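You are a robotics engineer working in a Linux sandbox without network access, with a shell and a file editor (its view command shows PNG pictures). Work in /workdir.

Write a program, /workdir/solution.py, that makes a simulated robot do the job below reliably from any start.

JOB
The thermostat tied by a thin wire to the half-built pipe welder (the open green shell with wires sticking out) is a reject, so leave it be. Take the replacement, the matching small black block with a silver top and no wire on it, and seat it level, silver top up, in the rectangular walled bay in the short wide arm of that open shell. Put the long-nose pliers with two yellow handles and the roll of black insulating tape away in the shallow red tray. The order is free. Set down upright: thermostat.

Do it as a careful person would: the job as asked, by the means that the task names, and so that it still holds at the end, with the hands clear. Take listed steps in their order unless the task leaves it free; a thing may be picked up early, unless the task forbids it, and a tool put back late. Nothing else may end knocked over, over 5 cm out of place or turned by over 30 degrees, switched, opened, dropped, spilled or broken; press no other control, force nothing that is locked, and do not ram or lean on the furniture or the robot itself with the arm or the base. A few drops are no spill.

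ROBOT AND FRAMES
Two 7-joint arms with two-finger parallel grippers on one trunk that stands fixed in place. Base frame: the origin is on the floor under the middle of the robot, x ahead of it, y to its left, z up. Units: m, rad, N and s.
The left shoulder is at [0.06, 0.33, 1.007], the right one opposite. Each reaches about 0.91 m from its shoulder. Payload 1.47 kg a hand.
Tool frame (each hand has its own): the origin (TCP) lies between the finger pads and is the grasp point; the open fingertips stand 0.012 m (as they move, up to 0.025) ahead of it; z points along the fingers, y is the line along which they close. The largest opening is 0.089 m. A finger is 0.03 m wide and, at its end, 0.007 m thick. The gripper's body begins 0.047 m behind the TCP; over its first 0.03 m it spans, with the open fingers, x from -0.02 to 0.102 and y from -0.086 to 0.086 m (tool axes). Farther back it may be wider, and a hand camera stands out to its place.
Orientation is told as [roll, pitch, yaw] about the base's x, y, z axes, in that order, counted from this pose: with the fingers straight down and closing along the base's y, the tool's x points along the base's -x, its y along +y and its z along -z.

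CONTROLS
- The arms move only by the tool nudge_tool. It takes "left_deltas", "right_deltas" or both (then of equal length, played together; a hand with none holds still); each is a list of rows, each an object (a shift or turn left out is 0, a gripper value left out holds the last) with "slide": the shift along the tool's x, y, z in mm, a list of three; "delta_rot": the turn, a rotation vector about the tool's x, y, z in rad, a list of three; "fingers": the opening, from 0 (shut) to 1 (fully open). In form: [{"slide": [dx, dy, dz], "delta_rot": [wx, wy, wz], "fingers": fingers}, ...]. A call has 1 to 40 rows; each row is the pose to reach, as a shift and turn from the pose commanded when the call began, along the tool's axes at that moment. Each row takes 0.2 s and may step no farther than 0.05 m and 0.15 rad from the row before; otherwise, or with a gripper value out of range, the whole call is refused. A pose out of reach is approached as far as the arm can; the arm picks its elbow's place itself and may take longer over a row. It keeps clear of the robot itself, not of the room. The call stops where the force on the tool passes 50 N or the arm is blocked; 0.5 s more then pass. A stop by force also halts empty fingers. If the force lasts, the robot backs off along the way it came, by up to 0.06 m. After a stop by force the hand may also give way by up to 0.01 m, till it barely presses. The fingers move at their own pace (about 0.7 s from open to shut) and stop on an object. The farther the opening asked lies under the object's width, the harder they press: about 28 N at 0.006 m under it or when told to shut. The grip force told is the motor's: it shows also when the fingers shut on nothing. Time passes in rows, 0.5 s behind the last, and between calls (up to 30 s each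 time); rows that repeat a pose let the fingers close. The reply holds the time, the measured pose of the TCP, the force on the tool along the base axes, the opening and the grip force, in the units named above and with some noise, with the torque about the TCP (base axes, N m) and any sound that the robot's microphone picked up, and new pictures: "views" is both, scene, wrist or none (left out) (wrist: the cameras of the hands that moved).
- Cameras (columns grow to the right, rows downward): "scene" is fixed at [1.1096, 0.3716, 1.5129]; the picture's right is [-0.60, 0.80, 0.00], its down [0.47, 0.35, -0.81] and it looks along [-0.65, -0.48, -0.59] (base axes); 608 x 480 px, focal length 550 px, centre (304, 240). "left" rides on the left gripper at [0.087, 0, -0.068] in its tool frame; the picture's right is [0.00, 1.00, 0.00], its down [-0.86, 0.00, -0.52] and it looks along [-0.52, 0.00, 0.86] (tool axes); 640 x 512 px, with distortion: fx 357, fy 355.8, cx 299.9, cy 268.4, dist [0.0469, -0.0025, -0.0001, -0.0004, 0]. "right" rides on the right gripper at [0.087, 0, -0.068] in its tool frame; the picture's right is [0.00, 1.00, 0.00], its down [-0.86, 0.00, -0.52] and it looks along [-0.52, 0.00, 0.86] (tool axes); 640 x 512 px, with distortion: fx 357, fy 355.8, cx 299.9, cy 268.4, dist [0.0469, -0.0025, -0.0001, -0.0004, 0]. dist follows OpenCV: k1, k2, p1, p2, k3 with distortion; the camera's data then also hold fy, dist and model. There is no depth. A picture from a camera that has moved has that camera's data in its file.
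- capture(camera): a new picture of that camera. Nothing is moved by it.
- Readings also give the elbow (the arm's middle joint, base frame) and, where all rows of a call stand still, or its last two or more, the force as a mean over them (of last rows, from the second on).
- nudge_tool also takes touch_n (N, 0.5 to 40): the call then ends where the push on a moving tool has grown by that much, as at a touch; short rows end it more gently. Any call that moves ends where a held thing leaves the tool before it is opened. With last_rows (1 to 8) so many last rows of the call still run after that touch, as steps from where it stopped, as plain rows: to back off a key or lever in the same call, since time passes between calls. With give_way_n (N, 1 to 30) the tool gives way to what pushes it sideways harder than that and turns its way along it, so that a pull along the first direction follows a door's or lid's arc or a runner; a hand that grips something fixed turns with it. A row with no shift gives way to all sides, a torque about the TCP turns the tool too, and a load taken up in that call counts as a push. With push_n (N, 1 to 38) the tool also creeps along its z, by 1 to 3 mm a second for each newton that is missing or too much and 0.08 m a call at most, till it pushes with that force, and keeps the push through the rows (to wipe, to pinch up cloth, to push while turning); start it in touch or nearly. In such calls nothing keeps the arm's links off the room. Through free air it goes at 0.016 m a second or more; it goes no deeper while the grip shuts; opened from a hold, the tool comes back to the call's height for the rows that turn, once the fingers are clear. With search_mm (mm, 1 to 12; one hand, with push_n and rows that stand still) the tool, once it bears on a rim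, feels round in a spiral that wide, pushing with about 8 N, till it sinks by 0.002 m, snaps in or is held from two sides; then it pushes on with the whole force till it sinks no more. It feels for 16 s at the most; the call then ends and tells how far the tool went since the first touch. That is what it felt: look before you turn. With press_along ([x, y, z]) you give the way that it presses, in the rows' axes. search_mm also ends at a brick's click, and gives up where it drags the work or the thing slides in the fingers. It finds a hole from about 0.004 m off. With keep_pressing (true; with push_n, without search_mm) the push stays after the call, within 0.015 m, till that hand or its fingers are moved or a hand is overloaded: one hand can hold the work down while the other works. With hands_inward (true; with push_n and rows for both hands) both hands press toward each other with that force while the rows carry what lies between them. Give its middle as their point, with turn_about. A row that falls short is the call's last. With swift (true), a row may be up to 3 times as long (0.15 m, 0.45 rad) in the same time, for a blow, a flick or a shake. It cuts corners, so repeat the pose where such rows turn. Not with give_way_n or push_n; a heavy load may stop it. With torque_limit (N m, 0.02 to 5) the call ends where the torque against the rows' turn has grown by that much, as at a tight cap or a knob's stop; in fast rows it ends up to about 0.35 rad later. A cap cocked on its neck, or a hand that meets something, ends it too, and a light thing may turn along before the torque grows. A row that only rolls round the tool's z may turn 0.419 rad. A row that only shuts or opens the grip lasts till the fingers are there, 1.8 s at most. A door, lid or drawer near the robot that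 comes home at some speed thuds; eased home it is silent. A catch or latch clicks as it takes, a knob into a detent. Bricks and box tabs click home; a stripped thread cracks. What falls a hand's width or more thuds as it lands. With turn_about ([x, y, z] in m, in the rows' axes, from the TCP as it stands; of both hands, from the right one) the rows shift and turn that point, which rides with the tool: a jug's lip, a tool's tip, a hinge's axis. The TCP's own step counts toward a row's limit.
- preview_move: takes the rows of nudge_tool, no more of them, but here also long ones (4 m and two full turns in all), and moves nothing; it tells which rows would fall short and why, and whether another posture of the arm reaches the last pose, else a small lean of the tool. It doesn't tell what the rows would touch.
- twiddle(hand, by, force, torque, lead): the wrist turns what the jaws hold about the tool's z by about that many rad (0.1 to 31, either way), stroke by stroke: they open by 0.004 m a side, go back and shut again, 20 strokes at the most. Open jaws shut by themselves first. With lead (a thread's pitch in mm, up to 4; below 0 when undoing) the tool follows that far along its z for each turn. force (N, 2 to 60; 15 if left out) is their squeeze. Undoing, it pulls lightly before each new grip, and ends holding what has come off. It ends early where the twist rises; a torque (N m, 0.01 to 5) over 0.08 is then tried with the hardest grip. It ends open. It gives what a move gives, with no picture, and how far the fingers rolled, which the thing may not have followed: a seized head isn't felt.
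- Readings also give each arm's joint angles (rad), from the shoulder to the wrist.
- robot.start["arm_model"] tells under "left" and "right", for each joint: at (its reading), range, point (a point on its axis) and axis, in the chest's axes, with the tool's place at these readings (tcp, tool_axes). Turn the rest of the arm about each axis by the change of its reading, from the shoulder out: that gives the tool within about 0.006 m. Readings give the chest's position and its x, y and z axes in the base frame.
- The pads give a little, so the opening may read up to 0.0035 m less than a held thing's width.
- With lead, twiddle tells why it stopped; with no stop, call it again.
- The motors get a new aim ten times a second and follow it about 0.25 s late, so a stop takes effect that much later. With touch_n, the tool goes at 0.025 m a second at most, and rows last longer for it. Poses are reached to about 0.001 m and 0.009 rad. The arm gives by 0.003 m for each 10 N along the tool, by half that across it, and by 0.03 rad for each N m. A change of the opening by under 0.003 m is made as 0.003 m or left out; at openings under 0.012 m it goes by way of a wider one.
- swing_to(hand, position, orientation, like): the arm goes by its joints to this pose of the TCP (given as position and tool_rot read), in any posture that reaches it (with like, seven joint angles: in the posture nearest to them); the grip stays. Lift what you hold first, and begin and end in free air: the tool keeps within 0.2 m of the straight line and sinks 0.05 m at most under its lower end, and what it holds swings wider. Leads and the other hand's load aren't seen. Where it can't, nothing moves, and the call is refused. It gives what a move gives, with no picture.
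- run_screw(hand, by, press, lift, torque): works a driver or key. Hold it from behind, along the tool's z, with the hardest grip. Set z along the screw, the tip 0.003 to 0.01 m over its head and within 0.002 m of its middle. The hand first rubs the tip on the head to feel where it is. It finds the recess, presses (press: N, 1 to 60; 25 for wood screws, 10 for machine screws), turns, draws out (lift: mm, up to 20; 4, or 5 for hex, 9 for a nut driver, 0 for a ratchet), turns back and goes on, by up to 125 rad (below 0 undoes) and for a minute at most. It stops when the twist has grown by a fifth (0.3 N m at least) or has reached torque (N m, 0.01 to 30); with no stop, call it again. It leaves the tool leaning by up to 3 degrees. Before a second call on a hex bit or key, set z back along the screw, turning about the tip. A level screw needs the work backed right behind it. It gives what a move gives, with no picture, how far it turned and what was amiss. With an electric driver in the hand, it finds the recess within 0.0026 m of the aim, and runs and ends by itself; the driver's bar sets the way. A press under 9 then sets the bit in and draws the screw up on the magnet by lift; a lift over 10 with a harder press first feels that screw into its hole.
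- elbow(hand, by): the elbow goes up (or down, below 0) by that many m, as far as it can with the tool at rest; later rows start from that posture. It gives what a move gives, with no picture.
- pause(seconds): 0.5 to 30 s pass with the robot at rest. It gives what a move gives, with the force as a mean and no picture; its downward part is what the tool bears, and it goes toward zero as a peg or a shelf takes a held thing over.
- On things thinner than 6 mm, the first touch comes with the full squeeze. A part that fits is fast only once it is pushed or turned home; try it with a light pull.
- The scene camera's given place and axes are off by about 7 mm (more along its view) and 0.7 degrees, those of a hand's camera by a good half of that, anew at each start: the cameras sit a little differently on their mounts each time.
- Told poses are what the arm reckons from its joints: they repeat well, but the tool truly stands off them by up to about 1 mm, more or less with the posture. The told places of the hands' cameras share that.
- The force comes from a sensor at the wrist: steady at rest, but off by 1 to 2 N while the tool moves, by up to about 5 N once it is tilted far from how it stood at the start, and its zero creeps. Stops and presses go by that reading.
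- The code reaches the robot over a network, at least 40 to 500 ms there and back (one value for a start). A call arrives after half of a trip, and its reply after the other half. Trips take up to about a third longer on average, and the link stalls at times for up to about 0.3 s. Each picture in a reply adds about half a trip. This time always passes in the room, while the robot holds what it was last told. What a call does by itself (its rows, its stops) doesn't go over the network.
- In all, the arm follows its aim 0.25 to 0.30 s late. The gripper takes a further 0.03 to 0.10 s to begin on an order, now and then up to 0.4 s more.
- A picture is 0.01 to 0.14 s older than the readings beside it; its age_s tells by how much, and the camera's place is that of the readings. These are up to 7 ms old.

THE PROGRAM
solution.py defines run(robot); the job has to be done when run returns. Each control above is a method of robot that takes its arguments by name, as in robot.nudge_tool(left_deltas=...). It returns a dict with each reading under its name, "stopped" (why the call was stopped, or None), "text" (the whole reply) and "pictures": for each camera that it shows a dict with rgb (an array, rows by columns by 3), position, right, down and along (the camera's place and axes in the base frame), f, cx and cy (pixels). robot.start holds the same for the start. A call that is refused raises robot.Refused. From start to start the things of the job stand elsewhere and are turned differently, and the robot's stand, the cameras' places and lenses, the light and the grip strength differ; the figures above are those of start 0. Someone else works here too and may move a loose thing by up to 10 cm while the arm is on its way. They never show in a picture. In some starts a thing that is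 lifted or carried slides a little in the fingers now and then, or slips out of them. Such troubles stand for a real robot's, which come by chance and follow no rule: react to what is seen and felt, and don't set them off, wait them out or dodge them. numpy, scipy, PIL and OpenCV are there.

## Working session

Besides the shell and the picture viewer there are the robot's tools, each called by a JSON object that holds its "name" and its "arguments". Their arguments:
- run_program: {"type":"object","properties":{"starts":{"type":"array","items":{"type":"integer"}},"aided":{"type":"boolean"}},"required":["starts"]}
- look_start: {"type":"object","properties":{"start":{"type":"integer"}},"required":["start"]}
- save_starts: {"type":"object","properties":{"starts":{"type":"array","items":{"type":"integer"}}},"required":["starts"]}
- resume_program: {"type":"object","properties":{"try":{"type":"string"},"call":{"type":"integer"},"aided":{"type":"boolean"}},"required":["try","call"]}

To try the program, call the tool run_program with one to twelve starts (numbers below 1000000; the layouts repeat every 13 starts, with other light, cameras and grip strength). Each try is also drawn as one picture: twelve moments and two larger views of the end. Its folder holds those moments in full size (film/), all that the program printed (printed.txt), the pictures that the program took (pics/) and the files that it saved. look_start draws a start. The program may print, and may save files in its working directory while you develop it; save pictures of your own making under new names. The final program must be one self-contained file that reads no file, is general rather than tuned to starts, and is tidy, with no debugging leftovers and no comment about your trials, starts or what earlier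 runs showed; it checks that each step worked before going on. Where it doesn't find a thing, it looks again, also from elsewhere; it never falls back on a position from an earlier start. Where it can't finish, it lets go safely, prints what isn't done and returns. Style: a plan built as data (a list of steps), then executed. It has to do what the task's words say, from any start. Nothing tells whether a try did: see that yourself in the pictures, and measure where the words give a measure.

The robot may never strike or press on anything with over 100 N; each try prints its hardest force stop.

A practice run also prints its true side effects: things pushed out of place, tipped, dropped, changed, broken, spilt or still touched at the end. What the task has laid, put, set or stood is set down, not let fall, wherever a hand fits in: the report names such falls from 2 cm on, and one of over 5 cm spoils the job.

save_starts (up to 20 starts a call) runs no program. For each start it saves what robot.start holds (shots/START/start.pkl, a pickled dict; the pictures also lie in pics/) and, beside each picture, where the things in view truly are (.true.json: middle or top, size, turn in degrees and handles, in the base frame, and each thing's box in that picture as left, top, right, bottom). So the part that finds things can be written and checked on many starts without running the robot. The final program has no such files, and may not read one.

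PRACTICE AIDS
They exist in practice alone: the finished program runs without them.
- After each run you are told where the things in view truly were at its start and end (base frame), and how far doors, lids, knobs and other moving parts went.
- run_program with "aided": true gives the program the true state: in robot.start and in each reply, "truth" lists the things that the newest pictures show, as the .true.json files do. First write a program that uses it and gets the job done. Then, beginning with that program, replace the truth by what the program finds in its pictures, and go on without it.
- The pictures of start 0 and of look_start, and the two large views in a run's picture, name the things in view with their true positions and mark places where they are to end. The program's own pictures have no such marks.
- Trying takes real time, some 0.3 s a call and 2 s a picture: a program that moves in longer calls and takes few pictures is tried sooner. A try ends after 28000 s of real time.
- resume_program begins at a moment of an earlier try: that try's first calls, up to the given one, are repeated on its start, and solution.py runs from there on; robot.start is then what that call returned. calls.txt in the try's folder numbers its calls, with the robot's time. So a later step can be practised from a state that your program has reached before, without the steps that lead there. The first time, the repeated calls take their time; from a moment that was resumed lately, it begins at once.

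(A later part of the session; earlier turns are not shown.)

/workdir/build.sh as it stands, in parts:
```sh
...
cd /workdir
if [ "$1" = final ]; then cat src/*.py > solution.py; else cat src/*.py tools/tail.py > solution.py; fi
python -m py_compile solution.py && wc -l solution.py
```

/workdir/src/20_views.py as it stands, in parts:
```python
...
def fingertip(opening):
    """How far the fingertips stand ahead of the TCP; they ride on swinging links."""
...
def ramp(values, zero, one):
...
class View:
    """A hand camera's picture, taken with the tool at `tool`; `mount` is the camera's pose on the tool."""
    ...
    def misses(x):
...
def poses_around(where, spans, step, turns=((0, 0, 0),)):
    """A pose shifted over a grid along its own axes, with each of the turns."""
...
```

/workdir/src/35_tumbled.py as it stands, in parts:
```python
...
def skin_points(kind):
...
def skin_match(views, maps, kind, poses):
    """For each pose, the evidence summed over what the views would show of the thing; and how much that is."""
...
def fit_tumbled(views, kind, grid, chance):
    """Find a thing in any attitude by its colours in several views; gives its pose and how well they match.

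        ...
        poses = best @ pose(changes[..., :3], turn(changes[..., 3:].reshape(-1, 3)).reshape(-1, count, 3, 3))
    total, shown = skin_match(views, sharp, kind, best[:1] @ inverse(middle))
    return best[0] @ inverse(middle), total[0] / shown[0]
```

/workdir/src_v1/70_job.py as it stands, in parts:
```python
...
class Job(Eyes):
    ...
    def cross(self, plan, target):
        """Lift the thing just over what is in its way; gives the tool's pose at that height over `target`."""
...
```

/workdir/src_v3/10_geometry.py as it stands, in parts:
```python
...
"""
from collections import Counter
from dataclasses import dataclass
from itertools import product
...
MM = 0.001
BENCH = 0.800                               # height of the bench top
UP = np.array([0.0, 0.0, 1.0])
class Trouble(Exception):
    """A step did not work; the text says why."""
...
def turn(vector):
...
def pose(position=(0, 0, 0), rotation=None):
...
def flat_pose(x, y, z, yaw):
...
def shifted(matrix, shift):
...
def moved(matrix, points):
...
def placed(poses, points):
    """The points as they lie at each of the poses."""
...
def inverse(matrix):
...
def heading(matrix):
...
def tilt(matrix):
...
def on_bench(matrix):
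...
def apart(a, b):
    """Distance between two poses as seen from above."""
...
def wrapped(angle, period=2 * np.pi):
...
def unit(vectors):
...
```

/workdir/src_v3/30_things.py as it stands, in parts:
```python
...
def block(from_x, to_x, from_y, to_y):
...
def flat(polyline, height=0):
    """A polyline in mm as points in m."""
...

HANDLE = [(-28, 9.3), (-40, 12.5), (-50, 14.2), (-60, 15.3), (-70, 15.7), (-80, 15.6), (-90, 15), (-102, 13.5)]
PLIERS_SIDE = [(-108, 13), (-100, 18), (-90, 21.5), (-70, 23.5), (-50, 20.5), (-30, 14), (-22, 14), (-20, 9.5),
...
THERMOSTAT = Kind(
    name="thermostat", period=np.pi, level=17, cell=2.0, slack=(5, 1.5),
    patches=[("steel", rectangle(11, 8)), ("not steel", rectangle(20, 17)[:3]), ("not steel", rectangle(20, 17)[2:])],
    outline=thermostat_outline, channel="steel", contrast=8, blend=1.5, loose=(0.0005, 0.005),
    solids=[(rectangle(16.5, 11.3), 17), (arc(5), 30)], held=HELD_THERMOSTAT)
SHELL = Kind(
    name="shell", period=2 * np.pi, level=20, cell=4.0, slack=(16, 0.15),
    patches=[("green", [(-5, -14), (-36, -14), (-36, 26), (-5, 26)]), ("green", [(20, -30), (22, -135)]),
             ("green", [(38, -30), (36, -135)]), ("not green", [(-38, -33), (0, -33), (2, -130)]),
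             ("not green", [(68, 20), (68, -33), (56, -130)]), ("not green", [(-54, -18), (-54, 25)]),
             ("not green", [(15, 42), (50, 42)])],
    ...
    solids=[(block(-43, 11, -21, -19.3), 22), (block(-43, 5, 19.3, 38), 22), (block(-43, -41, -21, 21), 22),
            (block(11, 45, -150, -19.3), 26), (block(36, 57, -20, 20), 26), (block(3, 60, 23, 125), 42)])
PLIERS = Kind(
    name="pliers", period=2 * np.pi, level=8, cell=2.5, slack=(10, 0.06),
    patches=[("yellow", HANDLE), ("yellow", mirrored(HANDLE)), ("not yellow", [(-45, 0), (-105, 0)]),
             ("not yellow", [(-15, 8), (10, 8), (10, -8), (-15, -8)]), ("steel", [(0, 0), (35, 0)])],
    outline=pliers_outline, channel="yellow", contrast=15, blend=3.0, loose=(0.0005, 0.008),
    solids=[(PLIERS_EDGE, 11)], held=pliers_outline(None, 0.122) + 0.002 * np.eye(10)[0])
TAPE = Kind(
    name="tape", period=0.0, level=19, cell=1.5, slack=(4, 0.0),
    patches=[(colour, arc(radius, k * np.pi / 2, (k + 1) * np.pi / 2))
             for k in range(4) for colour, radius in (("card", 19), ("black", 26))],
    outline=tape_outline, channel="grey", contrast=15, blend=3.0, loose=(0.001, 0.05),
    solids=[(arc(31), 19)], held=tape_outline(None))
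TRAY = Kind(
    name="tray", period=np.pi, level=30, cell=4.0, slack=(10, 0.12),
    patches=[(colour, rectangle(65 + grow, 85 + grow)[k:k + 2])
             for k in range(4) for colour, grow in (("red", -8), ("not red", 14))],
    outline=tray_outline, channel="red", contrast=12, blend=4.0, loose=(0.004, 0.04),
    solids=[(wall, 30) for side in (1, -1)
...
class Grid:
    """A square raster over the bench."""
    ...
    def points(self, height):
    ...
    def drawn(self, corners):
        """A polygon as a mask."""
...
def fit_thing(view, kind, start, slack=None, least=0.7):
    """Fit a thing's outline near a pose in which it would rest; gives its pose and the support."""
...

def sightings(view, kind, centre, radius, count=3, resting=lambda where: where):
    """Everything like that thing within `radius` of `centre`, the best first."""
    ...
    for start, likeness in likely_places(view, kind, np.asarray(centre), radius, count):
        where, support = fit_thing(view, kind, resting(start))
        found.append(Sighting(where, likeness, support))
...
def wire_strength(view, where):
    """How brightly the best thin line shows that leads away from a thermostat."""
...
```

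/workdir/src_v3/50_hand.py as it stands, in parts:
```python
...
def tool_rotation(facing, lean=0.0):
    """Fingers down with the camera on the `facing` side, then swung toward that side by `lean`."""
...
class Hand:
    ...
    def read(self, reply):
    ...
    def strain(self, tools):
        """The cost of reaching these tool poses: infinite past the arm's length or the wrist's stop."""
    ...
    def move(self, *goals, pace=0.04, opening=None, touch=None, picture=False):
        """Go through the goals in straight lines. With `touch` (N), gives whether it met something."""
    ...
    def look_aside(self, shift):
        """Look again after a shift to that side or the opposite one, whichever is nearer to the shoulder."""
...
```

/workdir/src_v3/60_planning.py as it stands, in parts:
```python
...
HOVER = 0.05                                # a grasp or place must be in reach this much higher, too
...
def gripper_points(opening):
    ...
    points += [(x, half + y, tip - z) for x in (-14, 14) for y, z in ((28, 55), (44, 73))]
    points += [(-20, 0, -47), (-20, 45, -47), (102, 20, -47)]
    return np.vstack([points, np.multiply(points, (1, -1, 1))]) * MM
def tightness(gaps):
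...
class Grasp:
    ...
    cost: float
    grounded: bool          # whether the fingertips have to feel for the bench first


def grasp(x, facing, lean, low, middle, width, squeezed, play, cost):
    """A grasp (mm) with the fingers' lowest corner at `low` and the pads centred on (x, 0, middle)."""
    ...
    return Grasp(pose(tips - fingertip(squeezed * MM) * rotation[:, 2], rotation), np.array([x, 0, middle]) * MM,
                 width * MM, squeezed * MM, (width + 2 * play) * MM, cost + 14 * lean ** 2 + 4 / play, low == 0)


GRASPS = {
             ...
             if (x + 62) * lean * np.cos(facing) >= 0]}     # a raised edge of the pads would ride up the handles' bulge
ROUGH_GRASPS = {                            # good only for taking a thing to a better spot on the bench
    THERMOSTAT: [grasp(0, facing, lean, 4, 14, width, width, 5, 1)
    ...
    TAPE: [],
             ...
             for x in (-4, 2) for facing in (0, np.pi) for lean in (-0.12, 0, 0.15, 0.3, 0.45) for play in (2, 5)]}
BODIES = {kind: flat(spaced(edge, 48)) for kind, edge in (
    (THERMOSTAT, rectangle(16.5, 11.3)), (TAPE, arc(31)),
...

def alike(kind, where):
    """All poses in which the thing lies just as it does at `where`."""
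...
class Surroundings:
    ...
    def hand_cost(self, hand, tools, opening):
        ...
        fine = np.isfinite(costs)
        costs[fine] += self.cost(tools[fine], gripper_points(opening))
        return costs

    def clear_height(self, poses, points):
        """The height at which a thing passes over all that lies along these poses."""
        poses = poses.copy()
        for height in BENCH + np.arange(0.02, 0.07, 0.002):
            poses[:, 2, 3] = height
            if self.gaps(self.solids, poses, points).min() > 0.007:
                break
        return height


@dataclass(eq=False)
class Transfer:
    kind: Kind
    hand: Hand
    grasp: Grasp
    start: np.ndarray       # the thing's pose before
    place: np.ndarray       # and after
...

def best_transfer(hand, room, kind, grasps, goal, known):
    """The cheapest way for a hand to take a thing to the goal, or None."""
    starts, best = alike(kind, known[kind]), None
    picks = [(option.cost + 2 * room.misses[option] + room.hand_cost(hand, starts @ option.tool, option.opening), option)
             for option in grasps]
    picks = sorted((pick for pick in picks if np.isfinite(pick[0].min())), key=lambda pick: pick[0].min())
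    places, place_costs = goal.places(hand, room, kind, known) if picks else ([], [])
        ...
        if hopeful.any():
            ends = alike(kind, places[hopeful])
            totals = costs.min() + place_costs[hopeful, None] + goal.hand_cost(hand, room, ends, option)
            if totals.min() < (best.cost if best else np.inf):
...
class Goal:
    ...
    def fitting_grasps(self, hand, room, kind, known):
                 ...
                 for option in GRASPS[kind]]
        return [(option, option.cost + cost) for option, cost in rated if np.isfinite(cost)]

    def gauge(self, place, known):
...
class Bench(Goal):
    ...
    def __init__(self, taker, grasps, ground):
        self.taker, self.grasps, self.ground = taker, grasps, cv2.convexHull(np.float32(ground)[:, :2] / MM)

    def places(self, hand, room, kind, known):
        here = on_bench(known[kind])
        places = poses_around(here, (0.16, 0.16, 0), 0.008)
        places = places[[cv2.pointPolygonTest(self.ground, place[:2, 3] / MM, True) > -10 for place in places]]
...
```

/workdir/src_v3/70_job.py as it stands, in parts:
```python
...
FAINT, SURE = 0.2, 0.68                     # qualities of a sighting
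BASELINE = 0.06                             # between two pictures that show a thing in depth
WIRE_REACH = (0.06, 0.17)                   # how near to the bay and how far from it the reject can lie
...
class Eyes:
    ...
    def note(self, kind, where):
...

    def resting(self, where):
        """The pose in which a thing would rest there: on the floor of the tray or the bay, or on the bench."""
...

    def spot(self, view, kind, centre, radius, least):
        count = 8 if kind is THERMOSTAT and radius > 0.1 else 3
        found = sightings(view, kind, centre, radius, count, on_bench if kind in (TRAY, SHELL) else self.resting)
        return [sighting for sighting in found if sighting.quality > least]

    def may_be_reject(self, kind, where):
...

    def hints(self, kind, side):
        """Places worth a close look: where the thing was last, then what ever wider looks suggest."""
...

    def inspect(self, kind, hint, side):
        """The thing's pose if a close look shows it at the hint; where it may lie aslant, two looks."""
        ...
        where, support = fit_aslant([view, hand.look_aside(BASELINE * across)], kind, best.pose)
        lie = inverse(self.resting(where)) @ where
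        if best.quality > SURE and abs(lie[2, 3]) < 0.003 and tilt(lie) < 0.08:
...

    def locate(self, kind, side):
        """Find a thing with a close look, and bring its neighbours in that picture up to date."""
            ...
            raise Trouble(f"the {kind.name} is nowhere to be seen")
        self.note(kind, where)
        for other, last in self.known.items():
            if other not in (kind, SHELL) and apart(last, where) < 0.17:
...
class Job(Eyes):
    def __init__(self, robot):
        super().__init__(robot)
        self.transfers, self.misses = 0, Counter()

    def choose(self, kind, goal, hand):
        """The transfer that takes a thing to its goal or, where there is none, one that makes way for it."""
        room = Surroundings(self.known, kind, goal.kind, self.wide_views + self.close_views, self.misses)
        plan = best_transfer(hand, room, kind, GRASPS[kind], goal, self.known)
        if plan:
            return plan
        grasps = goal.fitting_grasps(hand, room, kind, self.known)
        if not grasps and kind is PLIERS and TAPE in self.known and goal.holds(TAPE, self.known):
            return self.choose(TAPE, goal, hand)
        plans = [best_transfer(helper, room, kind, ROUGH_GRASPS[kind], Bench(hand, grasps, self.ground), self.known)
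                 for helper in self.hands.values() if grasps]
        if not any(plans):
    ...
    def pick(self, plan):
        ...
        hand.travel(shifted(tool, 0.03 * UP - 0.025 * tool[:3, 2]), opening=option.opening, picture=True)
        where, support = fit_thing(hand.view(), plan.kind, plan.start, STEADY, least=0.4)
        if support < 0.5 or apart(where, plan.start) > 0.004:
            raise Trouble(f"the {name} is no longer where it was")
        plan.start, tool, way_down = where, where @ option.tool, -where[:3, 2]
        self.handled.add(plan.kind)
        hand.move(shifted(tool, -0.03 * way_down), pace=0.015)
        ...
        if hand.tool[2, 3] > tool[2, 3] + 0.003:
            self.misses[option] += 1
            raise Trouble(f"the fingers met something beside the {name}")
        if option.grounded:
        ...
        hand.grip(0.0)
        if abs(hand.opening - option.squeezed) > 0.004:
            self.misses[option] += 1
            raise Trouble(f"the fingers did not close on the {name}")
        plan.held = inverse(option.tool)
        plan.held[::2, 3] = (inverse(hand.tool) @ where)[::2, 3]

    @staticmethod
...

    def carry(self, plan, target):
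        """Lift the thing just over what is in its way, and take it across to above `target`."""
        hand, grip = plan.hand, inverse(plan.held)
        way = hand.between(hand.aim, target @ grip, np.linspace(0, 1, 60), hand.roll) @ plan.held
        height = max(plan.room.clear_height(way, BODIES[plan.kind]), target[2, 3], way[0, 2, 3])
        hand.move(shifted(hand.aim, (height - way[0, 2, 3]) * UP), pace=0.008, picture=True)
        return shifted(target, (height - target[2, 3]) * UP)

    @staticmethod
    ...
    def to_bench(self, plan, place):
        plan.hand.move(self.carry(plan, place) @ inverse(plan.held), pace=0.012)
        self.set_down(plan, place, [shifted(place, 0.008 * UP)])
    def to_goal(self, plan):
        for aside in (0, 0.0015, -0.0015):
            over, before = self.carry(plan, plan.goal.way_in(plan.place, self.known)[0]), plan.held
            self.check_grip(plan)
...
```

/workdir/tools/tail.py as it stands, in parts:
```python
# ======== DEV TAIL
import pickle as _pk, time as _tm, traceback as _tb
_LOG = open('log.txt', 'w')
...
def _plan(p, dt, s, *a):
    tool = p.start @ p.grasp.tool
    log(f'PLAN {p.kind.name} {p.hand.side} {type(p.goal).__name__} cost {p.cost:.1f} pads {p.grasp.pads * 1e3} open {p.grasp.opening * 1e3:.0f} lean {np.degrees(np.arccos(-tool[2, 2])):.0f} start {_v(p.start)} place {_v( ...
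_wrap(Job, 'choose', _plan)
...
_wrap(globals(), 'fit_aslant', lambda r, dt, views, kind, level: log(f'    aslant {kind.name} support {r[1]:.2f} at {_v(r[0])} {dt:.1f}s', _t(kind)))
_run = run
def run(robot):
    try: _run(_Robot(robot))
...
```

```bash
cd /workdir; python - <<'E'
import sys; sys.path.insert(0,'tools')
from sub import sub
sub('src/35_tumbled.py',
('''    total, shown = skin_match(views, sharp, kind, best[:1] @ inverse(middle))
    return best[0] @ inverse(middle), total[0] / shown[0]
''','''    upside_down = kind is not THERMOSTAT and best[0, 2, 2] < 0      # tape and pliers look the same either way up
    where = best[0] @ pose(rotation=turn((np.pi * upside_down, 0, 0))) @ inverse(middle)
    total, shown = skin_match(views, sharp, kind, where[None])
    return where, total[0] / shown[0]
'''))

sub('src/60_planning.py',
('''    grounded: bool          # whether the fingertips have to feel for the bench first
''','''    grounded: bool          # whether the fingertips have to feel for the bench first
    laid: np.ndarray        # how the thing is let go, relative to the way it will come to lie
    slack: float = 0.004    # how far the opening may differ from `squeezed`
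'''),
('''cost + 14 * lean ** 2 + 4 / play, low == 0)
''','''cost + 14 * lean ** 2 + 4 / play, low == 0, np.eye(4))
'''))
s=open('src/60_planning.py').read()
a=s.index('ROUGH_GRASPS = {'); b=s.index('BODIES = {')
s=s[:a]+'''PINCHES = {     # point (mm), the axes that the pads must lie along, least and greatest width, depths, cost
    THERMOSTAT: [((0, 0, z), axes, width, width, (4, 10), cost)
                 for z in (13, 17) for axes, width, cost in (((1, 0, 1), 22.8, 0), ((0, 1, 1), 31, 1))]
    + [((0, 0, 26), (0, 0, 1), 6, 6, (5.3,), 2)],
    TAPE: [((0, 0, z), (0, 0, 1), 62, 62, (2, 7), 0) for z in (9.5, 15)],
    PLIERS: [((x, 0, 4.5), (1, 0, 0), 8, 19, (4.5, 9), 0) for x in (-3, 3)]
    + [((x, side * y, 4.5), (1, 0, 0), 10, 13, (4.5, 9), 1.5) for x, y in ((-52, 16), (-70, 18)) for side in (1, -1)]}
LEANS = np.arange(-0.45, 0.91, 0.15)        # the hand's camera comes down first when it leans backward
SLANTED = 0.5                               # a thing tilted by more than this is first laid on the bench
'''+s[b:]
a=s.index('def alike(')
s=s[:a]+'''def resting(where, known):
    """The pose in which a thing would rest there: on the floor of the tray or the bay, or on the bench."""
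    for goal in (goal for goal in (Tray, Bay) if goal.kind in known):
        inside = inverse(known[goal.kind]) @ where
        if np.all(np.abs(inside[:2, 3]) < goal.INSIDE):
            return known[goal.kind] @ flat_pose(*inside[:2, 3], goal.FLOOR, heading(inside))
    return on_bench(where)


def square_facings(where, axes):
    """The facings at which level jaws close squarely to the marked axes of a thing."""
    facings = heading(where) + np.radians(np.arange(0, 360, 2))
    skews = np.linalg.norm(np.c_[-np.sin(facings), np.cos(facings)] @ where[:2, :3] * axes, axis=1)
    if skews.max() < 0.3:
        return facings[::15]
    return facings[(skews <= np.minimum(np.roll(skews, 1), np.roll(skews, -1))) & (skews < 0.6)]


def levelled(kind, option):
    """Set how a pinch lets its thing go: as nearly level as the hand can turn it, the lowest point on the bench."""
    upward = np.cross((1, 0, 0), option.tool[:3, 1]) if kind is PLIERS else UP
    x, _, z = upward @ option.tool[:3, :3]
    needed = wrapped(np.arctan2(x, -z), np.pi if kind is PLIERS else 2 * np.pi)
    lean = np.clip(needed, LEANS[0], LEANS[-1])
    laid = pose(rotation=tool_rotation(0, lean) @ option.tool[:3, :3].T)
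    laid = flat_pose(0, 0, 0, -heading(laid)) @ laid
    thing, tips = (moved(laid, points)[:, 2].min() for points in
                   (skin_points(kind), moved(option.tool, gripper_points(option.squeezed))))
    option.laid = shifted(laid, -min(thing, tips) * UP)
    option.cost += 4 * lean ** 2 + 25 * abs(needed - lean) ** 1.5 + 500 * max(thing - tips, 0)
    return option


def pinches(kind, known):
    """Grasps from above on a thing however it lies; they are good only for laying it on the bench."""
    where, options = known[kind], []
    for point, axes, least, width, depths, cost in PINCHES[kind]:
        centre = moved(where, np.multiply(point, MM))
        if point[1] * where[2, 1] < -5 or point[2] > 20 and tilt(where) > SLANTED:     # under or against the rest
            continue
        floor = resting(pose(centre), known)[2, 3]
        middle = max(centre[2] - floor, 0.004) / MM
        for facing, lean, low, play in product(square_facings(where, axes), LEANS,
                                               {max(middle - depth, 0) for depth in depths}, (2.5, 6)):
            option = grasp(0, facing, lean, low, middle, width, (least + width) / 2, play,
                           cost - 10 * lean ** 2 + 6 / (middle - low))
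            option.tool = inverse(where) @ flat_pose(*centre[:2], floor, 0) @ option.tool
            option.slack += (width - least) / 2 * MM
            options.append(levelled(kind, option))
    return options


'''+s[a:]
open('src/60_planning.py','w').write(s)

sub('src/60_planning.py',
('''        costs[fine] += self.cost(tools[fine], gripper_points(opening))
        return costs

    def clear_height(self, poses, points):
        """The height at which a thing passes over all that lies along these poses."""
        poses = poses.copy()
        for height in BENCH + np.arange(0.02, 0.07, 0.002):
            poses[:, 2, 3] = height
            if self.gaps(self.solids, poses, points).min() > 0.007:
                break
        return height
''','''        costs[fine] += self.cost(tools[fine], gripper_points(opening))
        return costs

    def pick_cost(self, hand, tools, option):
        """The same for taking hold, dearer where the fingers have missed before."""
        costs, fingers = option.cost + self.hand_cost(hand, tools, option.opening), [(0, 0.03, 0.02), (0, -0.03, 0.02)]
        for miss in self.misses:
            costs += 3 * ramp(np.linalg.norm(placed(tools, fingers) - moved(miss, fingers), axis=-1).max(axis=-1), 0.012, 0)
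        return costs

    def lifts(self, way, points):
        """How far the ends of a way have to be lifted for a thing's points to pass over all that lies along it."""
        lowest = placed(way[[0, -1]], points)[..., 2].min(axis=1)
        for height in BENCH + np.arange(0.02, 0.07, 0.002):
            ends = max(height, *lowest) - lowest
            if self.gaps(self.solids, pose(np.outer(np.linspace(*ends, len(way)), UP)) @ way, points).min() > 0.007:
                break
        return ends
'''),
('''def best_transfer(hand, room, kind, grasps, goal, known):
    """The cheapest way for a hand to take a thing to the goal, or None."""
    starts, best = alike(kind, known[kind]), None
    picks = [(option.cost + 2 * room.misses[option] + room.hand_cost(hand, starts @ option.tool, option.opening), option)
             for option in grasps]
''','''def best_transfer(hand, room, kind, starts, grasps, goal, known):
    """The cheapest way for a hand to take a thing, which lies at any of `starts`, to the goal; or None."""
    picks, best = [(room.pick_cost(hand, starts @ option.tool, option), option) for option in grasps], None
'''),
('''            ends = alike(kind, places[hopeful])
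''','''            ends = alike(kind, places[hopeful]) @ option.laid
'''),
('''        return [(option, option.cost + cost) for option, cost in rated if np.isfinite(cost)]
''','''        return sorted(((option, option.cost + cost) for option, cost in rated if np.isfinite(cost)), key=lambda pair: pair[1])
'''))
s=open('src/60_planning.py').read()
a=s.index('''        here = on_bench(known[kind])
        places = poses_around(here, (0.16''')
s=s[:a]+'''        here, yaws = on_bench(known[kind]), np.arange(-4, 4) * kind.period / 8 if kind.period else np.zeros(1)
        spots = poses_around(here, (0.18, 0.18, 0), 0.009)
        spots = spots[[cv2.pointPolygonTest(self.ground, spot[:2, 3] / MM, True) > -10 for spot in spots]]
        places = spots[:, None] @ np.array([flat_pose(0, 0, 0, yaw) for yaw in yaws])
        costs = (tightness(room.gaps(room.not_bare, places, BODIES[kind]) / 3) + 0.5 * np.abs(yaws)
                 + 20 * np.linalg.norm(places[..., :3, 3] - here[:3, 3], axis=-1))
        places, costs = places[np.isfinite(costs)], costs[np.isfinite(costs)]
        costs += tightness(room.gaps(room.solids, places, BODIES[kind]) / 6)
        reach = np.min([cost + self.taker.strain(pose(HOVER * UP) @ alike(kind, places) @ option.tool)
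                        for option, cost in self.grasps], axis=(0, 2))
        order = np.argsort(costs + reach)[:300]
        taking = np.min([cost + room.hand_cost(self.taker, alike(kind, places[order]) @ option.tool, option.opening)
                         for option, cost in self.grasps], axis=(0, 2))
        return places[order], costs[order] + taking
'''
s=s.replace('self.taker, self.grasps, self.ground = taker, grasps, ','self.taker, self.grasps, self.ground = taker, grasps[:12], ')
s=s.replace('''    points += [(-20, 0, -47), (-20, 45, -47), (102, 20, -47)]''','''    points += [(-20, 0, -47), (-20, 45, -47), (102, 20, -47), (-45, 20, -110)]''')
open('src/60_planning.py','w').write(s)

s=open('src/70_job.py').read()
a=s.index('    def resting(self, where):'); b=s.index('    def spot(self')
s=s[:a]+s[b:]
a=s.index('    def hints(self, kind, side):'); b=s.index('    def inspect(self')
s=s[:a]+s[b:]
a=s.index('    def locate(self, kind, side):'); b=s.index('        self.note(kind, where)\n        for other, last')
s=s[:a]+'''    def chances(self, kind, near, radius):
        """A grid, and how likely a thing that fell near a point is to lie at each cell."""
        grid = Grid(near, radius, 0.002)
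        spots = grid.points(BENCH)
        chance = ramp(np.linalg.norm(spots[..., :2] - near[:2], axis=-1), 1.35 * radius, 0)
        chance *= spots[..., 0] > min(point[0] for point in self.ground) - 0.05        # nearer by, the bench ends
        if SHELL in self.known:
            chance *= 1 - grid.drawn(moved(self.known[SHELL], flat(HEATER)))
        return grid, chance.astype(np.float32)

    def inspect_tumbled(self, kind, near, side):
        """The thing's pose if looks from three sides show it near a point, in whatever attitude."""
        hand, target = self.hand(self.nearest(pose(near), side)), np.r_[near[:2], BENCH + 0.015]
        distance = CLOSE_LOOKS[kind][1] + 0.02
        views = [hand.look(target, distance, lean=0.7), hand.look(target, distance)]
        views.append(hand.look_aside(BASELINE * hand.tool[:3, 1]))
        self.close_views = views
        where, match = fit_tumbled(views, kind, *self.chances(kind, near, 0.15))
        wired = self.may_be_reject(kind, where) and tilt(where) < SLANTED and wire_strength(views[1], where) > WIRE
        return where if match > LIKE and not wired else None

    def search(self, kind, side):
        """What each further look finds: where the thing was last, around there, then anywhere on the bench."""
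        def inspected(hints):
            for hint in hints:
                if all(apart(hint, other) > 0.015 for other in tried):
                    tried.append(hint)
                    yield self.inspect(kind, hint, side)

        tried = []
        if kind in self.known:
            last = self.known[kind]
            yield from inspected([last])
            yield from inspected(self.candidates(self.close_views[-1], kind, last[:2, 3], 0.13)[:1])
            view = self.wide_look(self.nearest(last, side), last[:2, 3], 0.34, 0.3)
            yield from inspected(self.candidates(view, kind, last[:2, 3], 0.2))
            if kind in self.handled:
                middle = moved(last, skin_points(kind)).mean(axis=0)
                yield self.inspect_tumbled(kind, middle, side)
                rolled = fit_tumbled([view], kind, *self.chances(kind, middle, 0.3))[0]
                yield self.inspect_tumbled(kind, moved(rolled, skin_points(kind)).mean(axis=0), side)
        for look in sorted(WIDE_LOOKS, key=lambda look: look[0] != side):
            yield from inspected(self.candidates(self.wide_look(*look), kind, look[1], 0.25))

    def locate(self, kind, side):
        """Find a thing with a close look, and bring its neighbours in that picture up to date."""
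        where = next((where for where in self.search(kind, side) if where is not None), None)
        if where is None:
            raise Trouble(f"the {kind.name} is nowhere to be seen")
'''+s[b:]
open('src/70_job.py','w').write(s)
sub('src/70_job.py',
('''        found = sightings(view, kind, centre, radius, count, on_bench if kind in (TRAY, SHELL) else self.resting)
''','''        found = sightings(view, kind, centre, radius, count,
                          lambda where: resting(where, {} if kind in (TRAY, SHELL) else self.known))
'''),
('inverse(self.resting(where))','inverse(resting(where, self.known))'),
('''BASELINE = 0.06 ''','''LIKE = 0.42                                 # how well the colours of a tumbled thing match at least
BASELINE = 0.06 '''),
('self.transfers, self.misses = 0, Counter()','self.transfers, self.misses = 0, {kind: [] for kind in KINDS}'),
('''self.close_views, self.misses)
        plan = best_transfer(hand, room, kind, GRASPS[kind], goal, self.known)
        if plan:
            return plan
''','''self.close_views, self.misses[kind])
        if tilt(where) < SLANTED and len(self.misses[kind]) % 3 < 2:
            plan = best_transfer(hand, room, kind, alike(kind, where), GRASPS[kind], goal, self.known)
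            if plan:
                return plan
'''),
('''        room = Surroundings(self.known, kind, goal''','''        where = self.known[kind]
        room = Surroundings(self.known, kind, goal'''),
('''        plans = [best_transfer(helper, room, kind, ROUGH_GRASPS[kind], Bench(hand, grasps, self.ground), self.known)
''','''        options, bench = pinches(kind, self.known), Bench(hand, grasps, self.ground)
        plans = [best_transfer(helper, room, kind, where[None], options, bench, self.known)
'''),
('''        where, support = fit_thing(hand.view(), plan.kind, plan.start, STEADY, least=0.4)
        if support < 0.5 or apart(where, plan.start) > 0.004:
            raise Trouble(f"the {name} is no longer where it was")
        plan.start, tool, way_down = where, where @ option.tool, -where[:3, 2]
''','''        if tilt(plan.start) < SLANTED:
            where, support = fit_thing(hand.view(), plan.kind, plan.start, STEADY, least=0.4)
            if support < 0.5 or apart(where, plan.start) > 0.004:
                raise Trouble(f"the {name} is no longer where it was")
            plan.start, tool = where, where @ option.tool
        way_down = unit(tool[2, 1] * tool[:3, 1] - UP)      # in the plane of the pads
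'''),
('''            self.misses[option] += 1
            raise Trouble(f"the fingers met''','''            self.misses[plan.kind].append(tool)
            raise Trouble(f"the fingers met'''),
('''        if abs(hand.opening - option.squeezed) > 0.004:
            self.misses[option] += 1
''','''        if abs(hand.opening - option.squeezed) > option.slack:
            self.misses[plan.kind].append(tool)
'''),
('''(inverse(hand.tool) @ where)[::2, 3]
''','''(inverse(hand.tool) @ plan.start)[::2, 3]
        self.misses[plan.kind].clear()
'''),
('''        """Lift the thing just over what is in its way, and take it across to above `target`."""''','''        """Lift the thing just over what lies between it and `target`. Gives its pose at that height over there."""'''),
('''        height = max(plan.room.clear_height(way, BODIES[plan.kind]), target[2, 3], way[0, 2, 3])
        hand.move(shifted(hand.aim, (height - way[0, 2, 3]) * UP), pace=0.008, picture=True)
        return shifted(target, (height - target[2, 3]) * UP)
''','''        here, there = plan.room.lifts(way, np.vstack([BODIES[plan.kind], skin_points(plan.kind)[::3]]))
        hand.move(shifted(hand.aim, here * UP), pace=0.008, picture=True)
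        return shifted(target, there * UP)
'''),
('def carry(self, plan, target)','def lift(self, plan, target)'),
('self.carry(plan, place)','self.lift(plan, place)'),
('self.carry(plan, plan.goal','self.lift(plan, plan.goal'))
sub('src/30_things.py',
('(block(3, 60, 23, 125), 42)','(HEATER, 42)'),
('''HANDLE = [(-28''','''HEATER = block(3, 60, 23, 125)              # the shell's wrapped heating plate, black and silver like a thermostat
HANDLE = [(-28'''))
sub('src/10_geometry.py',('from collections import Counter\n',''))
sub('src/30_things.py',('count=3, resting=lambda where: where):','count, settled):'),('fit_thing(view, kind, resting(start))','fit_thing(view, kind, settled(start))'))
sub('tools/tail.py',('import pickle as _pk,','from collections import Counter\nimport pickle as _pk,'),
("_run = run\n","_wrap(globals(), 'fit_tumbled', lambda r, dt, views, kind, *a: log(f'    TUMBLED {kind.name} match {r[1]:.2f} at {_v(r[0])} {dt:.1f}s', _t(kind)))\n_run = run\n"),
("lean {np.degrees(np.arccos(-tool[2, 2])):.0f} start","lean {np.degrees(np.arctan2(tool[2, 0], -tool[2, 2])):.0f}>{np.degrees(np.arctan2((p.place @ p.grasp.tool)[2, 0], -(p.place @ p.grasp.tool)[2, 2])):.0f} tilt {np.degrees(tilt(p.start)):.0f}>{np.degrees(tilt(p.place)):.0f} start"))
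E
./build.sh; cat > tools/p2.py <<'E'
from x import *
import time
class H(Hand):
    def __init__(s,side): s.side,s.sign=side,1 if side=='left' else -1; s.shoulder=np.array([0.06,0.33*s.sign,1.007])
K={k.name:k for k in KINDS}
def mk(d):
    v=View.__new__(View); v.__dict__.update(d); v.rgb=v.rgb.astype(np.float32); v.clear=v.clear.astype(np.float32); v.colours={}; return v
import re,os
from multiprocessing import Pool
cv2.setNumThreads(1)
def one(d):
    k=K[d['name']]; V=pics(d['run']); T={}
    for n in sorted(V):
        if n<=d['n']+1: T.update(V[n].T)
    job=Job.__new__(Job); job.hands={s:H(s) for s in('left','right')}; job.misses={k:[] for k in KINDS}
    job.known={kk:true_pose(T,kk) for kk in KINDS if true_pose(T,kk) is not None}
    first={}
    for n in sorted(V,reverse=True): first.update(V[n].T)
    job.ground=[true_pose(first,kk)[:3,3] for kk in KINDS if true_pose(first,kk) is not None]
    job.wide_views=[V[n] for n in sorted(V)[:2]]; job.close_views=[mk(v) for v in d['views']][:2]
    f=f"../view/tum_{d['run']}_{d['n']}.npy"
    if not os.path.exists(f): np.save(f,fit_tumbled(job.close_views,k,*job.chances(k,d['hint'][:3,3],.15))[0])
    job.known[k]=np.load(f); job.ground.append(job.known[k][:3,3])
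    step=[s for s in PLAN if s.thing is k][0]; t0=time.process_time()
    head=f"{k.name[:4]} {d['run'][9:]}:{d['n']} t{d['tilt']} "
    try: p=job.choose(k,step.goal,job.hands[step.side])
    except Trouble as e: return head+str(e)
    a=p.start@p.grasp.tool; b=p.place@p.grasp.tool; L=lambda t:np.degrees(np.arctan2(t[2,0],-t[2,2]))
    tip=moved(inverse(p.start)@a,(0,0,fingertip(p.grasp.squeezed)))*1e3
    return head+f"{p.hand.side[0]} {type(p.goal).__name__} c{p.cost:.1f} own{p.grasp.cost:.1f} tip{np.round(tip).astype(int)} w{p.grasp.width*1e3:.0f}/{p.grasp.opening*1e3:.0f} g{int(p.grasp.grounded)} lean {L(a):.0f}>{L(b):.0f} tilt>{np.degrees(tilt(p.place)):.0f} drop {1e3*(moved(p.place,skin_points(k))[:,2].min()-BENCH):.0f} gap {1e3*p.room.gaps(p.room.solids,a,gripper_points(p.grasp.opening)):.1f} d{apart(p.start,p.place)*1e3:.0f} {time.process_time()-t0:.0f}s"
if __name__=='__main__':
    D=[d for d in pickle.load(open('../view/drops.pkl','rb')) if d['name'] in sys.argv[1:] and (d['tilt']>8 or (d['run'][9:],d['n']) in (('0',60),('8',130)))]
    print(*Pool(2).map(one,D),sep='\n')
E
cd tools; time python p2.py thermostat tape pliers
```

```text
1645 solution.py
plie 0:60 t0 r Bench c4.7 own3.5 tip[-52  16   0] w13/25 g0 lean -0>-0 tilt>0 drop 0 gap 18.6 d27 8s
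plie 8:130 t0 r Bench c11.1 own3.7 tip[-52  17   0] w13/25 g0 lean -0>3 tilt>8 drop 0 gap 14.2 d83 7s
plie 10:87 t12 r Tray c6.2 own3.8 tip[-44   0   7] w47/61 g1 lean 16>28 tilt>0 drop 4 gap 4.5 d49 5s
plie 5:55 t12 r Bench c9.9 own5.0 tip[-61 -16   6] w13/25 g0 lean -17>-25 tilt>0 drop 1 gap 13.9 d96 6s
plie 4:65 t13 r Tray c5.8 own3.8 tip[-51   0   7] w47/61 g1 lean 15>28 tilt>0 drop 2 gap 5.9 d55 4s
plie 4:49 t22 r Tray c3.4 own2.4 tip[-52   0   6] w47/61 g1 lean 41>21 tilt>0 drop 2 gap 17.0 d82 5s
plie 9:68 t28 r Tray c7.5 own0.6 tip[-62   0   0] w47/61 g1 lean 5>0 tilt>0 drop 8 gap 10.5 d58 3s
plie 1:105 t40 r Bench c10.7 own3.4 tip[ 4 -1  4] w19/31 g0 lean 26>33 tilt>38 drop 0 gap 21.0 d137 4s
plie 3:73 t68 r Tray c13.2 own3.2 tip[ 8  0 10] w62/78 g0 lean 25>25 tilt>0 drop 2 gap 9.0 d57 18s
tape 8:105 t18 r Tray c11.2 own2.0 tip[5 0 8] w62/78 g0 lean 3>19 tilt>0 drop 3 gap 6.2 d110 16s
tape 8:89 t19 r Tray c10.9 own2.0 tip[5 0 8] w62/78 g0 lean 3>19 tilt>0 drop 3 gap 6.1 d114 18s
tape 8:64 t20 r Tray c11.0 own2.0 tip[5 0 8] w62/78 g0 lean 2>19 tilt>0 drop 3 gap 8.2 d116 19s
tape 5:41 t27 r Tray c8.3 own2.5 tip[ 8  0 14] w62/78 g0 lean -5>19 tilt>0 drop 2 gap 5.5 d105 19s
tape 9:39 t28 r Tray c17.1 own5.2 tip[11  0 17] w62/78 g0 lean 9>32 tilt>0 drop 2 gap 12.8 d38 11s
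tape 4:35 t43 r Bench c19.7 own2.7 tip[-4 -5  9] w62/74 g0 lean 26>-17 tilt>0 drop 0 gap 13.5 d60 21s
tape 10:26 t44 r Bench c21.2 own2.7 tip[ 0 -6  9] w62/74 g0 lean 26>-17 tilt>0 drop 0 gap 9.2 d54 25s
tape 0:46 t63 r Bench c18.1 own5.0 tip[0 0 9] w62/74 g0 lean -17>45 tilt>1 drop 1 gap 4.7 d80 32s
tape 1:64 t89 r Bench c31.5 own16.1 tip[-1  0  0] w62/74 g0 lean -9>52 tilt>29 drop 0 gap 4.8 d73 20s
ther 0:33 t137 there is no way to move the thermostat
ther 5:28 t130 l Bench c35.1 own29.0 tip[ 0 -1  3] w23/28 g0 lean 52>-26 tilt>53 drop 0 gap 4.4 d83 4s
ther 10:13 t60 l Bench c16.4 own6.1 tip[-8  0  8] w23/28 g0 lean -26>37 tilt>1 drop 1 gap 1.1 d37 5s
ther 4:22 t118 l Bench c58.1 own51.7 tip[ 2 -7  1] w31/43 g0 lean 52>-26 tilt>82 drop 3 gap 5.2 d153 5s
ther 3:13 t83 l Bench c13.6 own8.0 tip[2 0 5] w23/35 g0 lean 52>-26 tilt>13 drop 0 gap 9.0 d70 4s
ther 9:13 t83 l Bench c59.4 own52.3 tip[-8  0  2] w23/35 g0 lean 52>-26 tilt>85 drop 1 gap 6.5 d159 5s
ther 1:51 t88 l Bench c17.1 own11.7 tip[0 7 1] w31/43 g0 lean 52>-26 tilt>18 drop 0 gap 13.1 d83 5s
ther 8:51 t88 l Bench c14.2 own8.1 tip[0 3 5] w31/43 g0 lean 52>-26 tilt>10 drop 0 gap 8.5 d46 6s
plie 24:67 t67 r Bench c7.8 own3.0 tip[10  2  4] w19/31 g0 lean 26>26 tilt>68 drop 0 gap 5.1 d81 6s
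plie 27:51 t39 r Bench c12.3 own4.0 tip[-49  14   1] w13/25 g0 lean 17>25 tilt>35 drop 0 gap 4.4 d157 5s
real	5m59.798s
user	10m6.645s
sys	0m49.689s
```

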